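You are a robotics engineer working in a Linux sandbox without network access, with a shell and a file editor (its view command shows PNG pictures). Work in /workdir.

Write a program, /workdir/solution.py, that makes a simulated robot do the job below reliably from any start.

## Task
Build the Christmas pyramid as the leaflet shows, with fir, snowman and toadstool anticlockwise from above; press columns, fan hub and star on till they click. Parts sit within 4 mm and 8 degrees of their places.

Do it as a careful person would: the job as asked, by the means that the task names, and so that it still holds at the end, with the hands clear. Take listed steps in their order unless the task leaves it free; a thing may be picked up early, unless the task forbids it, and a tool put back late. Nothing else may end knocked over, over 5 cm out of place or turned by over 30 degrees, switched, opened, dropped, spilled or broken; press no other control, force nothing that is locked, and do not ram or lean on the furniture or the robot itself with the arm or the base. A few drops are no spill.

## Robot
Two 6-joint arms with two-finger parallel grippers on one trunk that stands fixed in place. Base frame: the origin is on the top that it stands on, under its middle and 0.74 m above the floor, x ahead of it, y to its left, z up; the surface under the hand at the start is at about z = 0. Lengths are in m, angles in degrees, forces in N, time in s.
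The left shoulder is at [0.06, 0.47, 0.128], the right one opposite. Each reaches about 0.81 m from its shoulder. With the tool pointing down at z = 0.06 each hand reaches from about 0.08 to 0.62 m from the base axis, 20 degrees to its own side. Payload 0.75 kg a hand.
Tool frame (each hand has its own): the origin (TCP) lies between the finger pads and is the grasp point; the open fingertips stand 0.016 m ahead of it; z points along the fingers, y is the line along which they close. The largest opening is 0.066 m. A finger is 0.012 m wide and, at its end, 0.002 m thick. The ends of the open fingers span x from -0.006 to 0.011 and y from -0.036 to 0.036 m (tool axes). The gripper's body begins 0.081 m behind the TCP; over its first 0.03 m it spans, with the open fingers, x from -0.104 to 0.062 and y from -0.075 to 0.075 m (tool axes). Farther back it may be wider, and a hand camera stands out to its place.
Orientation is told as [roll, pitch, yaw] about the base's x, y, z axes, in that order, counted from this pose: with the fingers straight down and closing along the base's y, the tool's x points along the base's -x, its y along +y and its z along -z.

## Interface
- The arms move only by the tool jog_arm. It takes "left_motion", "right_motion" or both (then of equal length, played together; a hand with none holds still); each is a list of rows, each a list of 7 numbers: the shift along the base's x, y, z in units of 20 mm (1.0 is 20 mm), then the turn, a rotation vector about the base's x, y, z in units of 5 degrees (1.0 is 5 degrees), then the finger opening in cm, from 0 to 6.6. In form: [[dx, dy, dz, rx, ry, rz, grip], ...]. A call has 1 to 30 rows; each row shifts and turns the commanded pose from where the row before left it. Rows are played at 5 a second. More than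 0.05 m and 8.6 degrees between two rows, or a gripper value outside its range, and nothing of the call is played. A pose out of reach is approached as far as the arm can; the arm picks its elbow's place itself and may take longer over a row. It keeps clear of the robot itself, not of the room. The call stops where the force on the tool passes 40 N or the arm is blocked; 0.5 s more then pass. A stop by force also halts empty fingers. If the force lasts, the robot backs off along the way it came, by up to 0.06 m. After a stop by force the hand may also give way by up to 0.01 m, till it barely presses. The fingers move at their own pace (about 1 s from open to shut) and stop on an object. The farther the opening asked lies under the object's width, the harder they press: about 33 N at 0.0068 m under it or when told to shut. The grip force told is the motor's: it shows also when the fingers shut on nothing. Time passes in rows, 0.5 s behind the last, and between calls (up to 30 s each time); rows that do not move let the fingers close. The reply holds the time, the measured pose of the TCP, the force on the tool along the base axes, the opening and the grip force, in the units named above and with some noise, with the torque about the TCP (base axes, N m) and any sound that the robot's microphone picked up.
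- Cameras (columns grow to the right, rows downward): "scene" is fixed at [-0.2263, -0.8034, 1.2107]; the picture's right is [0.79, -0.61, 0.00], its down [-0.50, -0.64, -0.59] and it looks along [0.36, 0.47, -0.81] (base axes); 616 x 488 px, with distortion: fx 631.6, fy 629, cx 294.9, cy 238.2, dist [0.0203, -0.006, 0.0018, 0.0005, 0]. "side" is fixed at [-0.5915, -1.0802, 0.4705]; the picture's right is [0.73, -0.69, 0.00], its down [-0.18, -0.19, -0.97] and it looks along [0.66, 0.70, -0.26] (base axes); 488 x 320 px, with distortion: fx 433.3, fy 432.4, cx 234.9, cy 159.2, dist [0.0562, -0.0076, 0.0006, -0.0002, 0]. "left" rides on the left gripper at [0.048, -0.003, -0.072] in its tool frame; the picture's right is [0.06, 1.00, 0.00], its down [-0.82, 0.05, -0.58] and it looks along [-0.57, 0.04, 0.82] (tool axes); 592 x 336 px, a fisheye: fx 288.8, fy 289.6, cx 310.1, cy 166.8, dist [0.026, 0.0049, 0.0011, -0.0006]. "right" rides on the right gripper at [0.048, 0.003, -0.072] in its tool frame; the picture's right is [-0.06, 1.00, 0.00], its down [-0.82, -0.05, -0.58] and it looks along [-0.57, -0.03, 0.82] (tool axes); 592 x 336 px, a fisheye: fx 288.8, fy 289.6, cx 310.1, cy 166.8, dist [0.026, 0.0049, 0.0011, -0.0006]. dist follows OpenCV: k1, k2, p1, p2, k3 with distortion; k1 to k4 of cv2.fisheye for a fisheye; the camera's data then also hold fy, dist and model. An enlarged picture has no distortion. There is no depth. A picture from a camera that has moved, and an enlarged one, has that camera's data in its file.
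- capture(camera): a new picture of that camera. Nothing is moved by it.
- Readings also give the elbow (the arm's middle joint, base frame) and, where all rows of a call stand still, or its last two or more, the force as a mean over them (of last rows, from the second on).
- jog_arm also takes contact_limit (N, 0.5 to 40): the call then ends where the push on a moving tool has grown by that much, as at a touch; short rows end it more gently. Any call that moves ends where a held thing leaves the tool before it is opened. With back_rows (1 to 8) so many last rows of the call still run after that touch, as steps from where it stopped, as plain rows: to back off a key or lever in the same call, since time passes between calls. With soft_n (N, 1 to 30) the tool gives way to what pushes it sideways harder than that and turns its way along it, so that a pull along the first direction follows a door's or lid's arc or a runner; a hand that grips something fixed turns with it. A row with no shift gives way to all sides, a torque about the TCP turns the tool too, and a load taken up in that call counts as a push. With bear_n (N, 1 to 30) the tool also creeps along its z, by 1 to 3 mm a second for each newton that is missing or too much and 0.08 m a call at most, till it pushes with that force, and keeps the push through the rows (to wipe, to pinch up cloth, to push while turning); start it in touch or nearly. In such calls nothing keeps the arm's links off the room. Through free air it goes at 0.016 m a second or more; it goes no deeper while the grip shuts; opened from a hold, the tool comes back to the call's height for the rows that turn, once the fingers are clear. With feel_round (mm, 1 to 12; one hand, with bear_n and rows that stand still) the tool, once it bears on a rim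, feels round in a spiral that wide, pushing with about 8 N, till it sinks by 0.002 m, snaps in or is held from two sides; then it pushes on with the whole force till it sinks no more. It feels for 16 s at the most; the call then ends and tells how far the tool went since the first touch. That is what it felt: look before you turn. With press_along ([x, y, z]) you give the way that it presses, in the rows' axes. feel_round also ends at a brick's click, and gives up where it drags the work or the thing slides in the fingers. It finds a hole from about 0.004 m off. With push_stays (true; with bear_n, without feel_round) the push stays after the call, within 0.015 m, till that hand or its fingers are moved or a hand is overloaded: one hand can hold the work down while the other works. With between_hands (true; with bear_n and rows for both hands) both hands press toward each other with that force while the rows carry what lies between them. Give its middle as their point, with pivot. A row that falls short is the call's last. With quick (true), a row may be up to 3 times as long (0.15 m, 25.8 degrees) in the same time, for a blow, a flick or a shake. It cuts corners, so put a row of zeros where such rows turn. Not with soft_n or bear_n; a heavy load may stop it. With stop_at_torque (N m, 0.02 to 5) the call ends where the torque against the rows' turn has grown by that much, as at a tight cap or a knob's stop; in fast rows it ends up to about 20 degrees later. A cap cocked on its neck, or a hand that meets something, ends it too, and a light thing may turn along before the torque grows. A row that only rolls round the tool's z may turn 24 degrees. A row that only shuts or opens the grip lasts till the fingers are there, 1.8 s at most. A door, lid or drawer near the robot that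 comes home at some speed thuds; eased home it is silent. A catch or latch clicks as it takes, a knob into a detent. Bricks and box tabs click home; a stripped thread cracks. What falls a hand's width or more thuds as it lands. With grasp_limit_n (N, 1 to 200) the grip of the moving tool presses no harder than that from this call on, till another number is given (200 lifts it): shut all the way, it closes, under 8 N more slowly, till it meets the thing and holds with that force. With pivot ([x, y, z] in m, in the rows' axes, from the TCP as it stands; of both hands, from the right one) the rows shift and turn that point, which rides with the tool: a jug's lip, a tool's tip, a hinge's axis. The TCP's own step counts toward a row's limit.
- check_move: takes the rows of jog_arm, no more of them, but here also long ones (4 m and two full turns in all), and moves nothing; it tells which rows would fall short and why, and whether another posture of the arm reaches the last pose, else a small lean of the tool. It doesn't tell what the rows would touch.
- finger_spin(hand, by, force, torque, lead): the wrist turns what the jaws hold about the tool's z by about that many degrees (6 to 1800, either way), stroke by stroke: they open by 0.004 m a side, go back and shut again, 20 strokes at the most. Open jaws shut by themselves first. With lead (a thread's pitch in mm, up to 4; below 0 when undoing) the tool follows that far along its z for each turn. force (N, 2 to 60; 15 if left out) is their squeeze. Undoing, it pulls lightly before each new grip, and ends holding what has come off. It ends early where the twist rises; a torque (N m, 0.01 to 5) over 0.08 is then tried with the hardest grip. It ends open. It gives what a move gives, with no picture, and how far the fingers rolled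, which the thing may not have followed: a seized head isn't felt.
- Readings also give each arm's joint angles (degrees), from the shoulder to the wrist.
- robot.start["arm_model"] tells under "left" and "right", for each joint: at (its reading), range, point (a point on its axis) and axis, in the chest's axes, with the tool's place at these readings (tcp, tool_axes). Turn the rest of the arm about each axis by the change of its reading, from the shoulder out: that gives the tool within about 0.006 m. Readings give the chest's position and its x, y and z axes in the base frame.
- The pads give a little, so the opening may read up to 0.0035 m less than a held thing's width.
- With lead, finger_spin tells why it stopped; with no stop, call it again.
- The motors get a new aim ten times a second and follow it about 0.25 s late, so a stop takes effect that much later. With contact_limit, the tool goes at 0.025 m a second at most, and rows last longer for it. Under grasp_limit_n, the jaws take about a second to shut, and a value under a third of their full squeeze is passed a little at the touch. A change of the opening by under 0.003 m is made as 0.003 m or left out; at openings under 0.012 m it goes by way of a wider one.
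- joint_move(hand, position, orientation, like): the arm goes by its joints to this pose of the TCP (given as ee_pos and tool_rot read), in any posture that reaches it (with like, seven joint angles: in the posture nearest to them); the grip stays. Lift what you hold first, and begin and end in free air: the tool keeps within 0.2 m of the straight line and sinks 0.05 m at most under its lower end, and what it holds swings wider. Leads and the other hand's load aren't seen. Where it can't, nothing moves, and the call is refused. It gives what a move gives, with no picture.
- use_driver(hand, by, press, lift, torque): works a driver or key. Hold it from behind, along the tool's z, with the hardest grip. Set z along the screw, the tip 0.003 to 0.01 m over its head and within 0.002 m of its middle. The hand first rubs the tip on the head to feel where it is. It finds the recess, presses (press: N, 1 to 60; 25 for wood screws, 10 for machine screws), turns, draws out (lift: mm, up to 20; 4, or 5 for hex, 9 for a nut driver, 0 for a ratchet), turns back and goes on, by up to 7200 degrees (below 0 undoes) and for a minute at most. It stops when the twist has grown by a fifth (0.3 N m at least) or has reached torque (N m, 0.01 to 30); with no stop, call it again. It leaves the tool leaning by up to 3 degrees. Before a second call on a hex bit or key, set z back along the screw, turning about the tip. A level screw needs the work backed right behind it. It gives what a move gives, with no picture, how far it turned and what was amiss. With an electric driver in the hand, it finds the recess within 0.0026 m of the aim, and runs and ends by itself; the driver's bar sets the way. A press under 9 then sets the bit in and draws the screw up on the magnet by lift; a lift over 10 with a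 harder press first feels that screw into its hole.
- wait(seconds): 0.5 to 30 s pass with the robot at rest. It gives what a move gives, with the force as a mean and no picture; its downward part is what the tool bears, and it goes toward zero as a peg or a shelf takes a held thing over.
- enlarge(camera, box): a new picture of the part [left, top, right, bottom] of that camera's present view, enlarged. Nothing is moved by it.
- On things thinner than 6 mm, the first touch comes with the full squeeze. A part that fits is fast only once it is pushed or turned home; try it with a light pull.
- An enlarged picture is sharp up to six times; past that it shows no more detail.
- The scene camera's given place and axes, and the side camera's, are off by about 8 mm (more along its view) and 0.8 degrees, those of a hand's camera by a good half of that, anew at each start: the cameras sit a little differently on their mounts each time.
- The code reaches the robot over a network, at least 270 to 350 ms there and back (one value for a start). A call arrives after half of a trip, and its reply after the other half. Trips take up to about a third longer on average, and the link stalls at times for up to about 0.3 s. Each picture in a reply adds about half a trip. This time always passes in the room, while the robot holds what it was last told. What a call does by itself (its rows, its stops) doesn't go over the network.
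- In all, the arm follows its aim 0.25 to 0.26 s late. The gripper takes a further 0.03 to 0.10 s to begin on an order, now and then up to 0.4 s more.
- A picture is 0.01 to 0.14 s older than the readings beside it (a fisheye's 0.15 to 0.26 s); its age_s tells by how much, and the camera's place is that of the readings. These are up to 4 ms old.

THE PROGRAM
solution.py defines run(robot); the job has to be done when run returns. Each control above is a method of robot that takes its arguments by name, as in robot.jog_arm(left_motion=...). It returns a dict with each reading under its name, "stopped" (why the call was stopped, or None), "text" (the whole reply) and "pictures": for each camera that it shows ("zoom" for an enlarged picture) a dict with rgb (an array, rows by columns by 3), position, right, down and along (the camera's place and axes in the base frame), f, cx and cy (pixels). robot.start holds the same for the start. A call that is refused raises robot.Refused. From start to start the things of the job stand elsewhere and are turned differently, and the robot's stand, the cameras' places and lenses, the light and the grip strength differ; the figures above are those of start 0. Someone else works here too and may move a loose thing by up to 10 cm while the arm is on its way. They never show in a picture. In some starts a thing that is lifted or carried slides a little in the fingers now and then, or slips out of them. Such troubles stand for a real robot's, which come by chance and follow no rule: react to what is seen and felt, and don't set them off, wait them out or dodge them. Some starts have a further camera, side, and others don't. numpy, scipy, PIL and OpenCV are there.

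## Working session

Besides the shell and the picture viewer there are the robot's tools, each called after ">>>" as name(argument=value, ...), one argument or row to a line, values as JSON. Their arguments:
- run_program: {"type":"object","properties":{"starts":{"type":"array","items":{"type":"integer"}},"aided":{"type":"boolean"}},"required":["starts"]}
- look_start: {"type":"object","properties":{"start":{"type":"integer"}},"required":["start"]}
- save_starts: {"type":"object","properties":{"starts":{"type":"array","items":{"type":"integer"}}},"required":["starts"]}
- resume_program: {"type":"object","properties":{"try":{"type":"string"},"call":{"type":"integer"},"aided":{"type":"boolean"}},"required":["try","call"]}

Start 0 reads:
time_s: 0.0
left_ee_pos: [0.396, 0.4696, 0.2623]
left_tool_rot: [0.1, 1.1, -0.3]
left_ft_force: [-0.1, 0.3, 0.2]
left_moment: [0.04, 0.01, -0.01]
left_finger_gap: 0.066
left_finger_force: 0.1
left_joint angles: [0.2, -3.5, 0.0, 87.6, -0.1, 97.0, -0.2]
left_elbow: [0.1009, 0.4699, 0.4309]
right_ee_pos: [0.3766, -0.4104, 0.2685]
right_tool_rot: [-0.4, 1.1, -0.4]
right_ft_force: [-0.4, -0.1, 0.7]
right_moment: [-0.03, 0.0, -0.02]
right_finger_gap: 0.066
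right_finger_force: 0.0
right_joint angles: [10.8, -5.9, 0.0, 89.1, -0.1, 98.0, 11.1]
right_elbow: [0.088, -0.4647, 0.433]
chest position: [0.0, 0.0001, 0.1279]
chest axes: [[1.0, -0.0002, 0.0], [0.0002, 1.0, 0.0], [0.0, 0.0, 1.0]]
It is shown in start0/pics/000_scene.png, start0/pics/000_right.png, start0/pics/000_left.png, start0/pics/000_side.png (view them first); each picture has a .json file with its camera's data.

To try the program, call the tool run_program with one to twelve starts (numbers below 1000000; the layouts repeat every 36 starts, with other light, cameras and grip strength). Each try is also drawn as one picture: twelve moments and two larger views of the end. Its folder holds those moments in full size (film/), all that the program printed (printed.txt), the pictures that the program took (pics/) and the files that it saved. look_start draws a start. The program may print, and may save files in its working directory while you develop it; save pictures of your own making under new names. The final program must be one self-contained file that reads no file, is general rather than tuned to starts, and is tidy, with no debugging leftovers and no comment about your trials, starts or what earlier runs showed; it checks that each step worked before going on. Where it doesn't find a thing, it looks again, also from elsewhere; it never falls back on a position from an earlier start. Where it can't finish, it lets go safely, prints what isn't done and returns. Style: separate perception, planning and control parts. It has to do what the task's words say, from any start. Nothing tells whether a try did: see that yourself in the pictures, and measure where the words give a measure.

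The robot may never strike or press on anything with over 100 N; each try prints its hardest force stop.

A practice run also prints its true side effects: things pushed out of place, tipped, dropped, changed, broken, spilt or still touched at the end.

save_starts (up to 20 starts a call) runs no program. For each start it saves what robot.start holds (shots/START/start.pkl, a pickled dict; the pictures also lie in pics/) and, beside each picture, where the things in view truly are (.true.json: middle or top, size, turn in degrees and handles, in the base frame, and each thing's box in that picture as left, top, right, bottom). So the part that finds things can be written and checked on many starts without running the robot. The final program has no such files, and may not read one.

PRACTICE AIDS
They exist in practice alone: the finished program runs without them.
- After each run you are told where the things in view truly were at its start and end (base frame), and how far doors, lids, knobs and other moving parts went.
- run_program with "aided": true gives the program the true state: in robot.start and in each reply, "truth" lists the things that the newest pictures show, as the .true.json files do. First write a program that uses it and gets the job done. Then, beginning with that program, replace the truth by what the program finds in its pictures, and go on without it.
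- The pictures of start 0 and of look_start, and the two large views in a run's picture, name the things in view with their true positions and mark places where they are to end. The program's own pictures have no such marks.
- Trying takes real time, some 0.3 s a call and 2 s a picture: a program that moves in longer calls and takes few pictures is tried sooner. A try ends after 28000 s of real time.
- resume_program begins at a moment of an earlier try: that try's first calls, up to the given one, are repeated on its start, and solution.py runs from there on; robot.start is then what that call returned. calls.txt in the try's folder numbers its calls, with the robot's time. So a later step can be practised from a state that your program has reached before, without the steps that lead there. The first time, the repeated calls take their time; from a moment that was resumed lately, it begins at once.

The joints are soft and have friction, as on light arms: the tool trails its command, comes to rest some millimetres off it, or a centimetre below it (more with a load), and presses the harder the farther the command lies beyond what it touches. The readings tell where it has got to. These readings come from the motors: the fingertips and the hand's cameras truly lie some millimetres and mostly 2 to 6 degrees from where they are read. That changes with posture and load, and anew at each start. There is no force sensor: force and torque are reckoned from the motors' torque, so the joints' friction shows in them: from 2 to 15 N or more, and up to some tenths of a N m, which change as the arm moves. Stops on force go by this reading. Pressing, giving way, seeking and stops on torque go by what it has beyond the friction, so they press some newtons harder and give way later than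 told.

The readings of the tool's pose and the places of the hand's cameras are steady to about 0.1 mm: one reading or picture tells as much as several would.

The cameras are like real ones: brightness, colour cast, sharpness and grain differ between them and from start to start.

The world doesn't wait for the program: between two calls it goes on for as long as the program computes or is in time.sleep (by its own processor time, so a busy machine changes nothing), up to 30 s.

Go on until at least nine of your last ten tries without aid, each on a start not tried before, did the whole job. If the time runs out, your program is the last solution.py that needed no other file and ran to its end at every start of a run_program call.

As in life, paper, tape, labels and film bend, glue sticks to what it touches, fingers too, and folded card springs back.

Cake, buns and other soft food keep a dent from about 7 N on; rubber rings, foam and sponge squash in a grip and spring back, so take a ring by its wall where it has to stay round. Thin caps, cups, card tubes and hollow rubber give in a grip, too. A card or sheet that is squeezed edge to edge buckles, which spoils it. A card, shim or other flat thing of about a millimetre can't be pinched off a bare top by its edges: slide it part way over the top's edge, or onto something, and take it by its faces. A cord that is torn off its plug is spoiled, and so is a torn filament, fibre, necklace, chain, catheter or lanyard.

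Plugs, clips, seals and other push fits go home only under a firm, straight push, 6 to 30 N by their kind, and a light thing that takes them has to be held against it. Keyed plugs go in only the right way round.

```bash
cd /workdir; ls -laR . | head -50; cat start0/pics/*.json; nproc; python3 -V; pip list 2>/dev/null
```

```text
.:
total 16
drwxr-xr-x  4 agent agent 4096 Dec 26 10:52 .
drwxr-xr-x 22 root  root  4096 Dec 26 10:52 ..
drwxr-xr-x  2 agent agent 4096 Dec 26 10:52 pics
drwxr-xr-x  3 agent agent 4096 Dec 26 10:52 start0

./pics:
total 8
drwxr-xr-x 2 agent agent 4096 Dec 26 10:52 .
drwxr-xr-x 4 agent agent 4096 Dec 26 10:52 ..

./start0:
total 12
drwxr-xr-x 3 agent agent 4096 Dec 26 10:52 .
drwxr-xr-x 4 agent agent 4096 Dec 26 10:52 ..
drwxr-xr-x 2 agent agent 4096 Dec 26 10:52 pics

./start0/pics:
total 1348
drwxr-xr-x 2 agent agent   4096 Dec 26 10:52 .
drwxr-xr-x 3 agent agent   4096 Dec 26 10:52 ..
-rw-r--r-- 1 agent agent    272 Jan  1  1970 000_left.json
-rw-r--r-- 1 agent agent 303365 Jan  1  1970 000_left.png
-rw-r--r-- 1 agent agent    275 Jan  1  1970 000_right.json
-rw-r--r-- 1 agent agent 313902 Jan  1  1970 000_right.png
-rw-r--r-- 1 agent agent    276 Jan  1  1970 000_scene.json
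-rw-r--r-- 1 agent agent 474659 Jan  1  1970 000_scene.png
-rw-r--r-- 1 agent agent    278 Jan  1  1970 000_side.json
-rw-r--r-- 1 agent agent 254879 Jan  1  1970 000_side.png
{"position": [0.3493, 0.467, 0.3349], "right": [-0.0555, 0.9985, 0.0044], "down": [0.8284, 0.0437, 0.5585], "along": [0.5575, 0.0346, -0.8295], "f": 288.8, "cx": 310.1, "cy": 166.8, "fy": 289.6, "dist": [0.026, 0.0049, 0.0011, -0.0006], "model": "fisheye", "age_s": 0.229}{"position": [0.3302, -0.4076, 0.341], "right": [0.0667, 0.9977, -0.0068], "down": [0.8276, -0.0515, 0.5589], "along": [0.5574, -0.0429, -0.8292], "f": 288.8, "cx": 310.1, "cy": 166.8, "fy": 289.6, "dist": [0.026, 0.0049, 0.0011, -0.0006], "model": "fisheye", "age_s": 0.229}{"position": [-0.2263, -0.8034, 1.2107], "right": [0.7894, -0.6139, 0.0], "down": [-0.4954, -0.637, -0.5906], "along": [0.3626, 0.4662, -0.8069], "f": 631.6, "cx": 294.9, "cy": 238.2, "fy": 629.0, "dist": [0.0203, -0.006, 0.0018, 0.0005, 0], "model": "radial", "age_s": 0.096}{"position": [-0.5915, -1.0802, 0.4705], "right": [0.7272, -0.6864, 0.0], "down": [-0.1784, -0.189, -0.9656], "along": [0.6628, 0.7022, -0.2599], "f": 433.3, "cx": 234.9, "cy": 159.2, "fy": 432.4, "dist": [0.0562, -0.0076, 0.0006, -0.0002, 0], "model": "radial", "age_s": 0.087}2
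Python 3.13.15
```

View /workdir/start0/pics/000_scene.png

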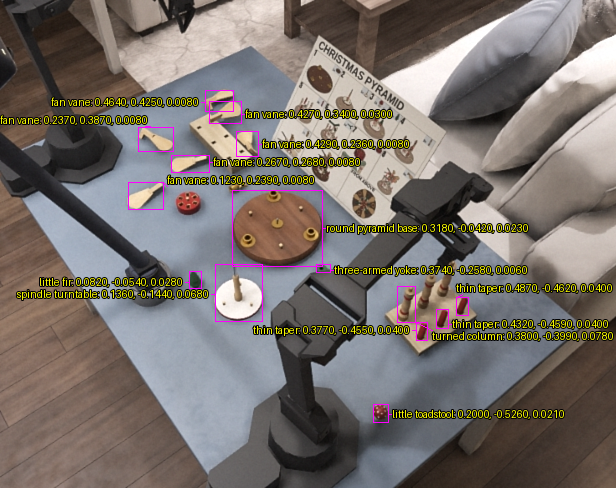

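View /workdir/start0/pics/000_right.png

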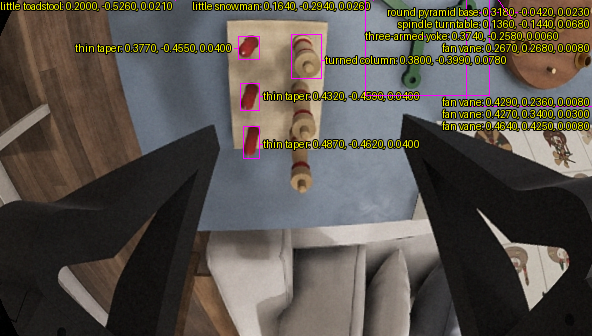

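View /workdir/start0/pics/000_left.png

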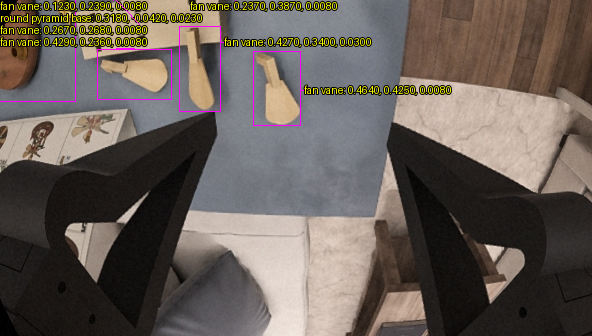

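View /workdir/start0/pics/000_side.png

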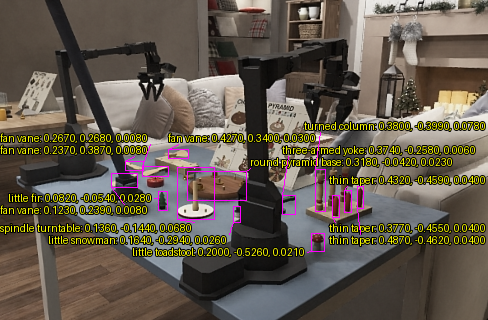

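>>> save_starts(
  starts=[0,1,2,3,4,5,6,7,8,9,10,11,12,13,14,15,16,17,18,19],
)

```text
shots/0: start.pkl, pics/000_scene.true.json, pics/000_right.true.json, pics/000_left.true.json, pics/000_side.true.json
shots/1: start.pkl, pics/000_scene.true.json, pics/000_right.true.json, pics/000_left.true.json, pics/000_side.true.json
shots/2: start.pkl, pics/000_scene.true.json, pics/000_right.true.json, pics/000_left.true.json, pics/000_side.true.json
shots/3: start.pkl, pics/000_scene.true.json, pics/000_right.true.json, pics/000_left.true.json, pics/000_side.true.json
shots/4: start.pkl, pics/000_scene.true.json, pics/000_right.true.json, pics/000_left.true.json, pics/000_side.true.json
shots/5: start.pkl, pics/000_scene.true.json, pics/000_right.true.json, pics/000_left.true.json, pics/000_side.true.json
shots/6: start.pkl, pics/000_scene.true.json, pics/000_right.true.json, pics/000_left.true.json, pics/000_side.true.json
shots/7: start.pkl, pics/000_scene.true.json, pics/000_right.true.json, pics/000_left.true.json, pics/000_side.true.json
shots/8: start.pkl, pics/000_scene.true.json, pics/000_right.true.json, pics/000_left.true.json, pics/000_side.true.json
shots/9: start.pkl, pics/000_scene.true.json, pics/000_right.true.json, pics/000_left.true.json, pics/000_side.true.json
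shots/10: start.pkl, pics/000_scene.true.json, pics/000_right.true.json, pics/000_left.true.json, pics/000_side.true.json
shots/11: start.pkl, pics/000_scene.true.json, pics/000_right.true.json, pics/000_left.true.json, pics/000_side.true.json
shots/12: start.pkl, pics/000_scene.true.json, pics/000_right.true.json, pics/000_left.true.json, pics/000_side.true.json
shots/13: start.pkl, pics/000_scene.true.json, pics/000_right.true.json, pics/000_left.true.json, pics/000_side.true.json
shots/14: start.pkl, pics/000_scene.true.json, pics/000_right.true.json, pics/000_left.true.json, pics/000_side.true.json
shots/15: start.pkl, pics/000_scene.true.json, pics/000_right.true.json, pics/000_left.true.json, pics/000_side.true.json
shots/16: start.pkl, pics/000_scene.true.json, pics/000_right.true.json, pics/000_left.true.json, pics/000_side.true.json
shots/17: start.pkl, pics/000_scene.true.json, pics/000_right.true.json, pics/000_left.true.json, pics/000_side.true.json
shots/18: start.pkl, pics/000_scene.true.json, pics/000_right.true.json, pics/000_left.true.json, pics/000_side.true.json
shots/19: start.pkl, pics/000_scene.true.json, pics/000_right.true.json, pics/000_left.true.json, pics/000_side.true.json
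```

```bash
cd /workdir; ls -R shots | head -40; cat shots/0/pics/*scene*.true.json; python3 -c "
import numpy, scipy, cv2, PIL; print(numpy.__version__, scipy.__version__, cv2.__version__, PIL.__version__)"; free -g; python3 -c "import torch" ; python3 -c "import sklearn"; python3 -c "import matplotlib"; which gcc g++ cc
```

```text
shots:
0
1
10
11
12
13
14
15
16
17
18
19
2
3
4
5
6
7
8
9

shots/0:
pics
start.pkl

shots/0/pics:
000_left.json
000_left.png
000_left.true.json
000_right.json
000_right.png
000_right.true.json
000_scene.json
000_scene.png
000_scene.true.json
000_side.json
000_side.png
000_side.true.json

{"time_s": 0.0, "things": [{"name": "round pyramid base", "centre": [0.318, -0.042, 0.023], "size": [0.21, 0.21, 0.045], "yaw": -90.0, "tilt": 0, "foot_top_z": [0.0, 0.045], "box": [232, 190, 322, 266]}, {"name": "spindle turntable", "centre": [0.136, -0.144, 0.068], "size": [0.103, 0.103, 0.135], "yaw": -100.0, "tilt": 0, "foot_top_z": [0.0, 0.135], "box": [215, 264, 262, 321]}, {"name": "little fir", "centre": [0.082, -0.054, 0.028], "size": [0.028, 0.028, 0.055], "yaw": 179.0, "tilt": 0, "foot_top_z": [0.0, 0.055], "box": [189, 271, 201, 288]}, {"name": "little snowman", "centre": [0.164, -0.294, 0.026], "size": [0.027, 0.027, 0.052], "yaw": -10.0, "tilt": 0, "foot_top_z": [0.0, 0.052]}, {"name": "little toadstool", "centre": [0.2, -0.526, 0.021], "size": [0.028, 0.028, 0.041], "yaw": 90.0, "tilt": 0, "foot_top_z": [0.0, 0.041], "box": [373, 404, 388, 422]}, {"name": "thin taper", "centre": [0.377, -0.455, 0.04], "size": [0.014, 0.014, 0.068], "yaw": -94.0, "tilt": 0, "foot_top_z": [0.006, 0.074], "box": [416, 322, 427, 340]}, {"name": "thin taper", "centre": [0.432, -0.459, 0.04], "size": [0.014, 0.014, 0.068], "yaw": -94.0, "tilt": 0, "foot_top_z": [0.006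, 0.074], "box": [436, 309, 448, 328]}, {"name": "thin taper", "centre": [0.487, -0.462, 0.04], "size": [0.014, 0.014, 0.068], "yaw": -94.0, "tilt": 0, "foot_top_z": [0.006, 0.074], "box": [456, 297, 468, 315]}, {"name": "three-armed yoke", "centre": [0.374, -0.258, 0.006], "size": [0.143, 0.127, 0.011], "yaw": -94.0, "tilt": 0, "foot_top_z": [0.0, 0.011], "box": [316, 264, 330, 272]}, {"name": "fan vane", "centre": [0.237, 0.387, 0.008], "size": [0.095, 0.04, 0.036], "yaw": -71.0, "tilt": 40, "foot_top_z": [-0.028, 0.043], "box": [138, 127, 173, 151]}, {"name": "fan vane", "centre": [0.427, 0.34, 0.03], "size": [0.095, 0.04, 0.036], "yaw": 0.0, "tilt": 2, "foot_top_z": [0.011, 0.049], "box": [209, 101, 241, 123]}, {"name": "fan vane", "centre": [0.123, 0.239, 0.008], "size": [0.095, 0.04, 0.036], "yaw": 178.0, "tilt": 40, "foot_top_z": [-0.028, 0.043], "box": [128, 182, 163, 209]}, {"name": "fan vane", "centre": [0.429, 0.236, 0.008], "size": [0.095, 0.04, 0.036], "yaw": 69.0, "tilt": 40, "foot_top_z": [-0.028, 0.043], "box": [236, 131, 258, 156]}, {"name": "fan vane", "centre": [0.267, 0.268, 0.008], "size": [0.095, 0.04, 0.036], "yaw": 153.0, "tilt": 40, "foot_top_z": [-0.028, 0.043], "box": [171, 155, 209, 172]}, {"name": "fan vane", "centre": [0.464, 0.425, 0.008], "size": [0.095, 0.04, 0.036], "yaw": 10.0, "tilt": 40, "foot_top_z": [-0.028, 0.043], "box": [205, 90, 233, 111]}, {"name": "turned column", "centre": [0.38, -0.399, 0.078], "size": [0.022, 0.022, 0.118], "yaw": -94.0, "tilt": 0, "foot_top_z": [0.019, 0.137], "box": [397, 286, 415, 322]}]}2.3.5 1.16.1 4.12.0 12.3.0
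               total        used        free      shared  buff/cache   available
Mem:               3           0           3           0           0           3
Swap:              0           0           0Traceback (most recent call last):
  File "<string>", line 1, in <module>
    import torch
ModuleNotFoundError: No module named 'torch'
Traceback (most recent call last):
  File "<string>", line 1, in <module>
    import sklearn
ModuleNotFoundError: No module named 'sklearn'
Traceback (most recent call last):
  File "<string>", line 1, in <module>
    import matplotlib
ModuleNotFoundError: No module named 'matplotlib'
which: no gcc in (/usr/local/sbin:/usr/local/bin:/usr/sbin:/usr/bin:/sbin:/bin)
which: no g++ in (/usr/local/sbin:/usr/local/bin:/usr/sbin:/usr/bin:/sbin:/bin)
which: no cc in (/usr/local/sbin:/usr/local/bin:/usr/sbin:/usr/bin:/sbin:/bin)
```

```bash
cd /workdir; python3 -c "
import pickle,json
s=pickle.load(open('shots/0/start.pkl','rb'))
for k,v in s.items():
    if k=='pictures':
        for kk,vv in v.items(): print(kk,{a:(b if a!='rgb' else b.shape) for a,b in vv.items()})
    else: print(k,v)
for c in ['right','left','side']:
    print(c)
    for t in json.load(open(f'shots/0/pics/000_{c}.true.json'))['things']: print(t)
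"
python3 -c "
from PIL import Image
ims=[Image.open(f'/workdir/shots/{i}/pics/000_scene.png') for i in range(6)]
print([i.size for i in ims])
W=Image.new('RGB',(640*3,500*2))
for i,m in enumerate(ims): W.paste(m,((i%3)*640,(i//3)*500))
W.save('/tmp/a.png')"
```

```text
stopped None
text time_s: 0.0
left_ee_pos: [0.396, 0.4696, 0.2623]
left_tool_rot: [0.1, 1.1, -0.3]
left_ft_force: [-0.1, 0.3, 0.2]
left_moment: [0.04, 0.01, -0.01]
left_finger_gap: 0.066
left_finger_force: 0.1
left_joint angles: [0.2, -3.5, 0.0, 87.6, -0.1, 97.0, -0.2]
left_elbow: [0.1009, 0.4699, 0.4309]
right_ee_pos: [0.3766, -0.4104, 0.2685]
right_tool_rot: [-0.4, 1.1, -0.4]
right_ft_force: [-0.4, -0.1, 0.7]
right_moment: [-0.03, 0.0, -0.02]
right_finger_gap: 0.066
right_finger_force: 0.0
right_joint angles: [10.8, -5.9, 0.0, 89.1, -0.1, 98.0, 11.1]
right_elbow: [0.088, -0.4647, 0.433]
chest position: [0.0, 0.0001, 0.1279]
chest axes: [[1.0, -0.0002, 0.0], [0.0002, 1.0, 0.0], [0.0, 0.0, 1.0]]
time_s 0.0
left_ee_pos [0.396, 0.4696, 0.2623]
left_tool_rot [0.1, 1.1, -0.3]
left_ft_force [-0.1, 0.3, 0.2]
left_moment [0.04, 0.01, -0.01]
left_finger_gap 0.066
left_finger_force 0.1
left_joint angles [0.2, -3.5, 0.0, 87.6, -0.1, 97.0, -0.2]
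left_elbow [0.1009, 0.4699, 0.4309]
right_ee_pos [0.3766, -0.4104, 0.2685]
right_tool_rot [-0.4, 1.1, -0.4]
right_ft_force [-0.4, -0.1, 0.7]
right_moment [-0.03, 0.0, -0.02]
right_finger_gap 0.066
right_finger_force 0.0
right_joint angles [10.8, -5.9, 0.0, 89.1, -0.1, 98.0, 11.1]
right_elbow [0.088, -0.4647, 0.433]
chest position [0.0, 0.0001, 0.1279]
chest axes [[1.0, -0.0002, 0.0], [0.0002, 1.0, 0.0], [0.0, 0.0, 1.0]]
scene {'position': array([-0.2263, -0.8034,  1.2107]), 'right': array([ 0.7894, -0.6139,  0.    ]), 'down': array([-0.4954, -0.637 , -0.5906]), 'along': array([ 0.3626,  0.4662, -0.8069]), 'f': 631.6, 'cx': 294.9, 'cy': 238.2, 'fy': 629.0, 'dist': array([ 0.0203, -0.006 ,  0.0018,  0.0005,  0.    ]), 'model': 'radial', 'age_s': 0.096, 'rgb': (488, 616, 3)}
right {'position': array([ 0.3302, -0.4076,  0.341 ]), 'right': array([ 0.0667,  0.9977, -0.0068]), 'down': array([ 0.8276, -0.0515,  0.5589]), 'along': array([ 0.5574, -0.0429, -0.8292]), 'f': 288.8, 'cx': 310.1, 'cy': 166.8, 'fy': 289.6, 'dist': array([ 0.026 ,  0.0049,  0.0011, -0.0006]), 'model': 'fisheye', 'age_s': 0.229, 'rgb': (336, 592, 3)}
left {'position': array([0.3493, 0.467 , 0.3349]), 'right': array([-0.0555,  0.9985,  0.0044]), 'down': array([0.8284, 0.0437, 0.5585]), 'along': array([ 0.5575,  0.0346, -0.8295]), 'f': 288.8, 'cx': 310.1, 'cy': 166.8, 'fy': 289.6, 'dist': array([ 0.026 ,  0.0049,  0.0011, -0.0006]), 'model': 'fisheye', 'age_s': 0.229, 'rgb': (336, 592, 3)}
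side {'position': array([-0.5915, -1.0802,  0.4705]), 'right': array([ 0.7272, -0.6864,  0.    ]), 'down': array([-0.1784, -0.189 , -0.9656]), 'along': array([ 0.6628,  0.7022, -0.2599]), 'f': 433.3, 'cx': 234.9, 'cy': 159.2, 'fy': 432.4, 'dist': array([ 0.0562, -0.0076,  0.0006, -0.0002,  0.    ]), 'model': 'radial', 'age_s': 0.087, 'rgb': (320, 488, 3)}
arm_model {'left': {'at': [0.15, -3.46, 0.0, 87.56, -0.14, 97.04, -0.16], 'range': [[-175.0, 175.0], [-104.0, 70.0], [0.0, 0.0], [2.0, 178.0], [-175.0, 175.0], [-105.0, 126.0], [-175.0, 175.0]], 'point': [[0.06, 0.47, -0.048], [0.06, 0.47, 0.0], [0.06, 0.47, 0.0], [0.1013, 0.4699, 0.3031], [0.3003, 0.4694, 0.3236], [0.3997, 0.4691, 0.3339], [0.3977, 0.4694, 0.2292]], 'axis': [[0.0, 0.0, -1.0], [0.0027, 1.0, 0.0], [0.0, 0.0, 0.0], [0.0027, 1.0, 0.0], [-0.9947, 0.0027, -0.1028], [0.0024, 1.0, 0.0025], [0.0198, -0.0025, 0.9998]], 'slides': [False, False, False, False, False, False, False], 'tcp': [0.3959, 0.4696, 0.1342], 'tool_axes': [[-0.9998, 0.0043, 0.019], [0.0044, 1.0, 0.0024], [-0.019, 0.0025, -0.9998]]}, 'right': {'at': [10.76, -5.9, 0.0, 89.07, -0.14, 97.99, 11.09], 'range': [[-175.0, 175.0], [-104.0, 70.0], [0.0, 0.0], [2.0, 178.0], [-175.0, 175.0], [-105.0, 126.0], [-175.0, 175.0]], 'point': [[0.06, -0.47, -0.048], [0.06, -0.47, 0.0], [0.06, -0.47, 0.0], [0.0879, -0.4647, 0.3046], [0.283, -0.4276, 0.3284], [0.3805, -0.4091, 0.3402], [0.3785, -0.4097, 0.2355]], 'axis': [[0.0, 0.0, 1.0], [-0.1867, 0.9824, 0.0], [0.0, 0.0, 0.0], [-0.1867, 0.9824, 0.0], [0.9754, 0.1854, 0.1189], [-0.1864, 0.9825, -0.0023], [-0.0194, -0.0061, -0.9998]], 'slides': [False, False, False, False, False, False, False], 'tcp': [0.3767, -0.4103, 0.1405], 'tool_axes': [[-0.9998, 0.0068, 0.0186], [0.0067, 1.0, -0.0062], [-0.0186, -0.0061, -0.9998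]]}}
right
{'name': 'round pyramid base', 'centre': [0.318, -0.042, 0.023], 'size': [0.21, 0.21, 0.045], 'yaw': -90.0, 'tilt': 0, 'foot_top_z': [0.0, 0.045], 'box': [466, -84, 620, 106]}
{'name': 'spindle turntable', 'centre': [0.136, -0.144, 0.068], 'size': [0.103, 0.103, 0.135], 'yaw': -100.0, 'tilt': 0, 'foot_top_z': [0.0, 0.135], 'box': [455, -156, 568, -60]}
{'name': 'little fir', 'centre': [0.082, -0.054, 0.028], 'size': [0.028, 0.028, 0.055], 'yaw': 179.0, 'tilt': 0, 'foot_top_z': [0.0, 0.055]}
{'name': 'little snowman', 'centre': [0.164, -0.294, 0.026], 'size': [0.027, 0.027, 0.052], 'yaw': -10.0, 'tilt': 0, 'foot_top_z': [0.0, 0.052], 'box': [377, -163, 430, -120]}
{'name': 'little toadstool', 'centre': [0.2, -0.526, 0.021], 'size': [0.028, 0.028, 0.041], 'yaw': 90.0, 'tilt': 0, 'foot_top_z': [0.0, 0.041], 'box': [152, -126, 199, -86]}
{'name': 'thin taper', 'centre': [0.377, -0.455, 0.04], 'size': [0.014, 0.014, 0.068], 'yaw': -94.0, 'tilt': 0, 'foot_top_z': [0.006, 0.074], 'box': [238, 36, 259, 59]}
{'name': 'thin taper', 'centre': [0.432, -0.459, 0.04], 'size': [0.014, 0.014, 0.068], 'yaw': -94.0, 'tilt': 0, 'foot_top_z': [0.006, 0.074], 'box': [240, 83, 259, 110]}
{'name': 'thin taper', 'centre': [0.487, -0.462, 0.04], 'size': [0.014, 0.014, 0.068], 'yaw': -94.0, 'tilt': 0, 'foot_top_z': [0.006, 0.074], 'box': [243, 126, 259, 158]}
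{'name': 'three-armed yoke', 'centre': [0.374, -0.258, 0.006], 'size': [0.143, 0.127, 0.011], 'yaw': -94.0, 'tilt': 0, 'foot_top_z': [0.0, 0.011], 'box': [365, -22, 489, 95]}
{'name': 'fan vane', 'centre': [0.237, 0.387, 0.008], 'size': [0.095, 0.04, 0.036], 'yaw': -71.0, 'tilt': 40, 'foot_top_z': [-0.028, 0.043]}
{'name': 'fan vane', 'centre': [0.427, 0.34, 0.03], 'size': [0.095, 0.04, 0.036], 'yaw': 0.0, 'tilt': 2, 'foot_top_z': [0.011, 0.049], 'box': [630, 95, 651, 133]}
{'name': 'fan vane', 'centre': [0.123, 0.239, 0.008], 'size': [0.095, 0.04, 0.036], 'yaw': 178.0, 'tilt': 40, 'foot_top_z': [-0.028, 0.043]}
{'name': 'fan vane', 'centre': [0.429, 0.236, 0.008], 'size': [0.095, 0.04, 0.036], 'yaw': 69.0, 'tilt': 40, 'foot_top_z': [-0.028, 0.043], 'box': [605, 89, 627, 119]}
{'name': 'fan vane', 'centre': [0.267, 0.268, 0.008], 'size': [0.095, 0.04, 0.036], 'yaw': 153.0, 'tilt': 40, 'foot_top_z': [-0.028, 0.043], 'box': [633, 43, 640, 54]}
{'name': 'fan vane', 'centre': [0.464, 0.425, 0.008], 'size': [0.095, 0.04, 0.036], 'yaw': 10.0, 'tilt': 40, 'foot_top_z': [-0.028, 0.043], 'box': [635, 116, 651, 140]}
{'name': 'turned column', 'centre': [0.38, -0.399, 0.078], 'size': [0.022, 0.022, 0.118], 'yaw': -94.0, 'tilt': 0, 'foot_top_z': [0.019, 0.137], 'box': [291, 34, 321, 78]}
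left
{'name': 'round pyramid base', 'centre': [0.318, -0.042, 0.023], 'size': [0.21, 0.21, 0.045], 'yaw': -90.0, 'tilt': 0, 'foot_top_z': [0.0, 0.045], 'box': [-27, -69, 75, 101]}
{'name': 'spindle turntable', 'centre': [0.136, -0.144, 0.068], 'size': [0.103, 0.103, 0.135], 'yaw': -100.0, 'tilt': 0, 'foot_top_z': [0.0, 0.135]}
{'name': 'little fir', 'centre': [0.082, -0.054, 0.028], 'size': [0.028, 0.028, 0.055], 'yaw': 179.0, 'tilt': 0, 'foot_top_z': [0.0, 0.055]}
{'name': 'little snowman', 'centre': [0.164, -0.294, 0.026], 'size': [0.027, 0.027, 0.052], 'yaw': -10.0, 'tilt': 0, 'foot_top_z': [0.0, 0.052]}
{'name': 'little toadstool', 'centre': [0.2, -0.526, 0.021], 'size': [0.028, 0.028, 0.041], 'yaw': 90.0, 'tilt': 0, 'foot_top_z': [0.0, 0.041]}
{'name': 'thin taper', 'centre': [0.377, -0.455, 0.04], 'size': [0.014, 0.014, 0.068], 'yaw': -94.0, 'tilt': 0, 'foot_top_z': [0.006, 0.074]}
{'name': 'thin taper', 'centre': [0.432, -0.459, 0.04], 'size': [0.014, 0.014, 0.068], 'yaw': -94.0, 'tilt': 0, 'foot_top_z': [0.006, 0.074]}
{'name': 'thin taper', 'centre': [0.487, -0.462, 0.04], 'size': [0.014, 0.014, 0.068], 'yaw': -94.0, 'tilt': 0, 'foot_top_z': [0.006, 0.074]}
{'name': 'three-armed yoke', 'centre': [0.374, -0.258, 0.006], 'size': [0.143, 0.127, 0.011], 'yaw': -94.0, 'tilt': 0, 'foot_top_z': [0.0, 0.011]}
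{'name': 'fan vane', 'centre': [0.237, 0.387, 0.008], 'size': [0.095, 0.04, 0.036], 'yaw': -71.0, 'tilt': 40, 'foot_top_z': [-0.028, 0.043], 'box': [190, -126, 280, -63]}
{'name': 'fan vane', 'centre': [0.427, 0.34, 0.03], 'size': [0.095, 0.04, 0.036], 'yaw': 0.0, 'tilt': 2, 'foot_top_z': [0.011, 0.049], 'box': [179, 26, 220, 111]}
{'name': 'fan vane', 'centre': [0.123, 0.239, 0.008], 'size': [0.095, 0.04, 0.036], 'yaw': 178.0, 'tilt': 40, 'foot_top_z': [-0.028, 0.043], 'box': [88, -148, 139, -109]}
{'name': 'fan vane', 'centre': [0.429, 0.236, 0.008], 'size': [0.095, 0.04, 0.036], 'yaw': 69.0, 'tilt': 40, 'foot_top_z': [-0.028, 0.043], 'box': [97, 49, 171, 99]}
{'name': 'fan vane', 'centre': [0.267, 0.268, 0.008], 'size': [0.095, 0.04, 0.036], 'yaw': 153.0, 'tilt': 40, 'foot_top_z': [-0.028, 0.043], 'box': [109, -100, 170, -8]}
{'name': 'fan vane', 'centre': [0.464, 0.425, 0.008], 'size': [0.095, 0.04, 0.036], 'yaw': 10.0, 'tilt': 40, 'foot_top_z': [-0.028, 0.043], 'box': [253, 51, 300, 125]}
{'name': 'turned column', 'centre': [0.38, -0.399, 0.078], 'size': [0.022, 0.022, 0.118], 'yaw': -94.0, 'tilt': 0, 'foot_top_z': [0.019, 0.137]}
side
{'name': 'round pyramid base', 'centre': [0.318, -0.042, 0.023], 'size': [0.21, 0.21, 0.045], 'yaw': -90.0, 'tilt': 0, 'foot_top_z': [0.0, 0.045], 'box': [187, 171, 246, 200]}
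{'name': 'spindle turntable', 'centre': [0.136, -0.144, 0.068], 'size': [0.103, 0.103, 0.135], 'yaw': -100.0, 'tilt': 0, 'foot_top_z': [0.0, 0.135], 'box': [177, 167, 214, 219]}
{'name': 'little fir', 'centre': [0.082, -0.054, 0.028], 'size': [0.028, 0.028, 0.055], 'yaw': 179.0, 'tilt': 0, 'foot_top_z': [0.0, 0.055], 'box': [158, 191, 167, 210]}
{'name': 'little snowman', 'centre': [0.164, -0.294, 0.026], 'size': [0.027, 0.027, 0.052], 'yaw': -10.0, 'tilt': 0, 'foot_top_z': [0.0, 0.052], 'box': [233, 206, 240, 222]}
{'name': 'little toadstool', 'centre': [0.2, -0.526, 0.021], 'size': [0.028, 0.028, 0.041], 'yaw': 90.0, 'tilt': 0, 'foot_top_z': [0.0, 0.041], 'box': [311, 233, 324, 251]}
{'name': 'thin taper', 'centre': [0.377, -0.455, 0.04], 'size': [0.014, 0.014, 0.068], 'yaw': -94.0, 'tilt': 0, 'foot_top_z': [0.006, 0.074], 'box': [332, 195, 339, 217]}
{'name': 'thin taper', 'centre': [0.432, -0.459, 0.04], 'size': [0.014, 0.014, 0.068], 'yaw': -94.0, 'tilt': 0, 'foot_top_z': [0.006, 0.074], 'box': [344, 190, 351, 212]}
{'name': 'thin taper', 'centre': [0.487, -0.462, 0.04], 'size': [0.014, 0.014, 0.068], 'yaw': -94.0, 'tilt': 0, 'foot_top_z': [0.006, 0.074], 'box': [357, 186, 363, 208]}
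{'name': 'three-armed yoke', 'centre': [0.374, -0.258, 0.006], 'size': [0.143, 0.127, 0.011], 'yaw': -94.0, 'tilt': 0, 'foot_top_z': [0.0, 0.011], 'box': [282, 195, 295, 214]}
{'name': 'fan vane', 'centre': [0.237, 0.387, 0.008], 'size': [0.095, 0.04, 0.036], 'yaw': -71.0, 'tilt': 40, 'foot_top_z': [-0.028, 0.043], 'box': [125, 161, 143, 170]}
{'name': 'fan vane', 'centre': [0.427, 0.34, 0.03], 'size': [0.095, 0.04, 0.036], 'yaw': 0.0, 'tilt': 2, 'foot_top_z': [0.011, 0.049], 'box': [168, 149, 188, 158]}
{'name': 'fan vane', 'centre': [0.123, 0.239, 0.008], 'size': [0.095, 0.04, 0.036], 'yaw': 178.0, 'tilt': 40, 'foot_top_z': [-0.028, 0.043], 'box': [111, 173, 137, 187]}
{'name': 'fan vane', 'centre': [0.429, 0.236, 0.008], 'size': [0.095, 0.04, 0.036], 'yaw': 69.0, 'tilt': 40, 'foot_top_z': [-0.028, 0.043]}
{'name': 'fan vane', 'centre': [0.267, 0.268, 0.008], 'size': [0.095, 0.04, 0.036], 'yaw': 153.0, 'tilt': 40, 'foot_top_z': [-0.028, 0.043], 'box': [142, 166, 168, 176]}
{'name': 'fan vane', 'centre': [0.464, 0.425, 0.008], 'size': [0.095, 0.04, 0.036], 'yaw': 10.0, 'tilt': 40, 'foot_top_z': [-0.028, 0.043]}
{'name': 'turned column', 'centre': [0.38, -0.399, 0.078], 'size': [0.022, 0.022, 0.118], 'yaw': -94.0, 'tilt': 0, 'foot_top_z': [0.019, 0.137], 'box': [315, 169, 325, 211]}
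[(616, 488), (616, 488), (616, 488), (616, 488), (616, 488), (616, 488)]
```

View /tmp/a.png

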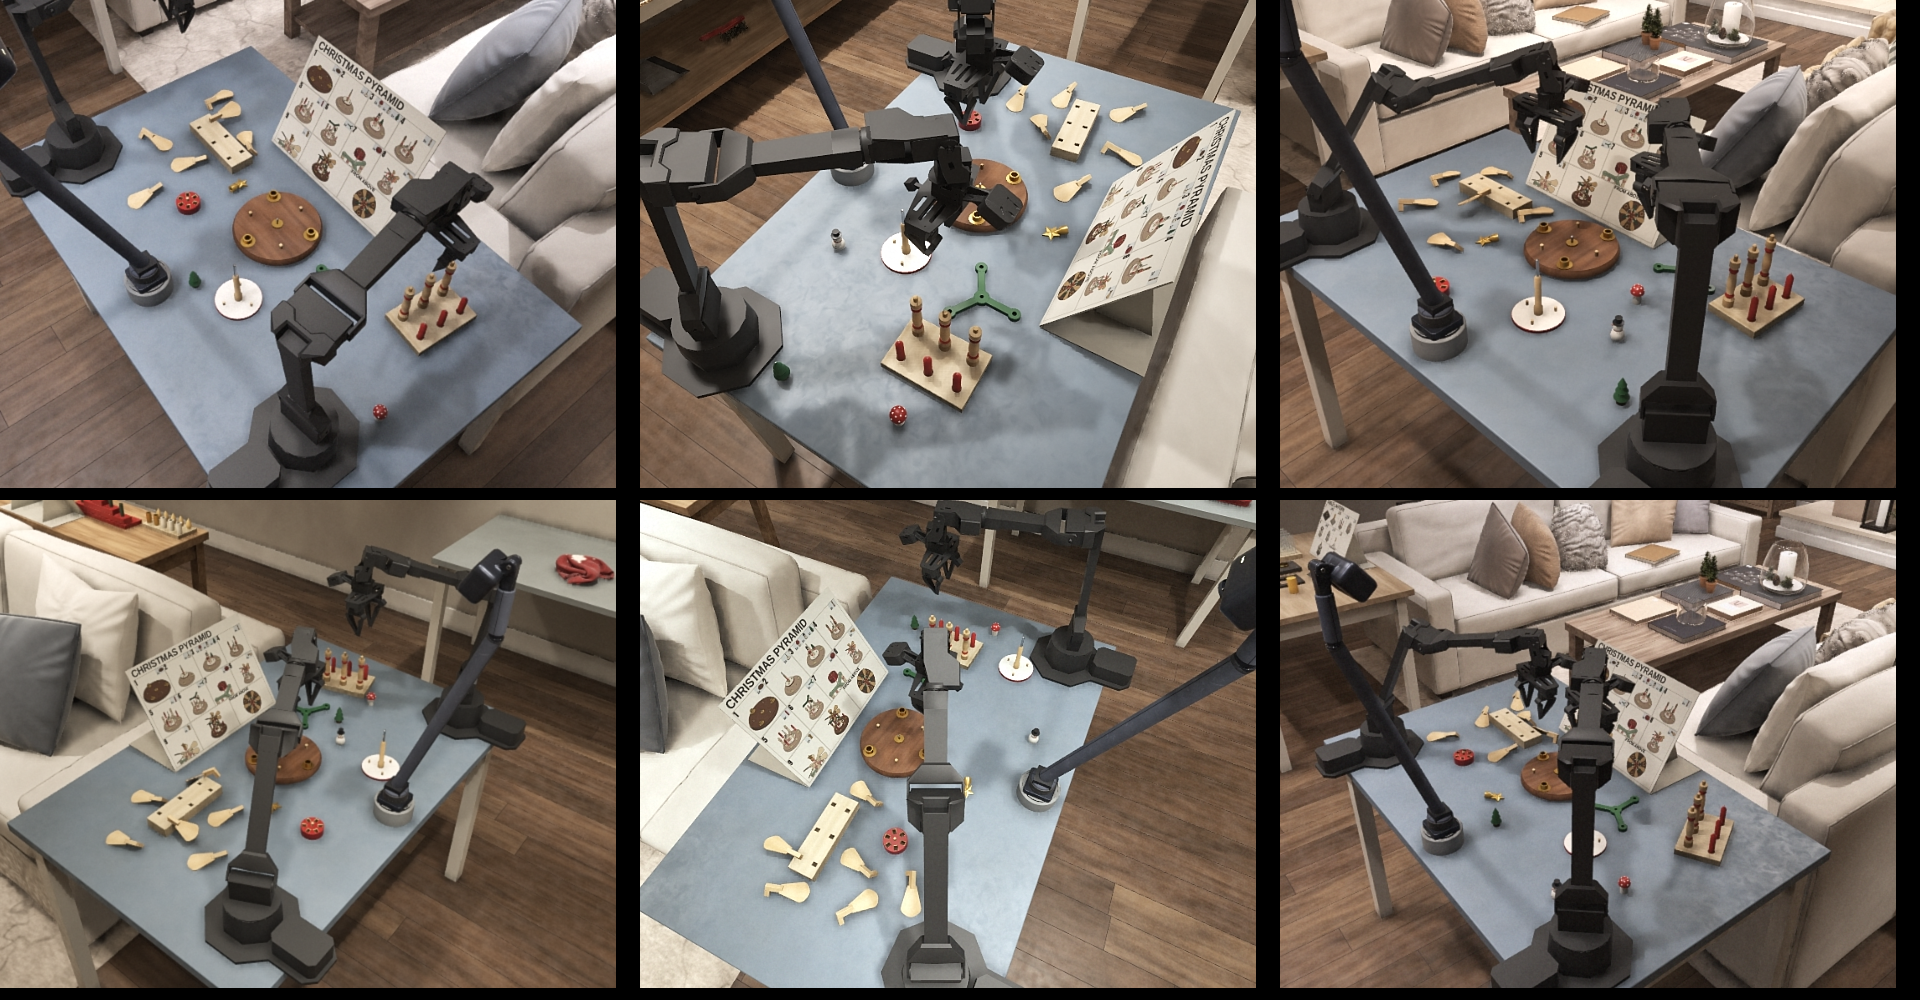

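```bash
cd /workdir; python3 -c "
from PIL import Image
for k,r in enumerate([range(6,12),range(12,18)]):
  ims=[Image.open(f'/workdir/shots/{i}/pics/000_scene.png') for i in r]
  W=Image.new('RGB',(640*3,500*2))
  for i,m in enumerate(ims): W.paste(m,((i%3)*640,(i//3)*500))
  W.save(f'/tmp/a{k}.png')"
cat > solution.py <<'E'
def run(robot):
    robot.enlarge(camera="scene", box=[270,30,450,230])
    robot.enlarge(camera="scene", box=[275,35,375,135])
    robot.enlarge(camera="scene", box=[345,75,445,175])
    robot.enlarge(camera="scene", box=[270,100,370,200])
    robot.enlarge(camera="scene", box=[320,140,420,240])
    robot.enlarge(camera="scene", box=[225,170,335,275])
    robot.enlarge(camera="scene", box=[130,80,270,220])
    robot.enlarge(camera="scene", box=[180,250,280,330])
    r=robot.enlarge(camera="scene", box=[380,250,480,360])
    print(r['text']); print({k:(v if k!='rgb' else v.shape) for k,v in r['pictures']['zoom'].items()})
    print(r.keys())
    print(robot.start['truth'])
    print(dir(robot))
E
```

```text
(no output)
```

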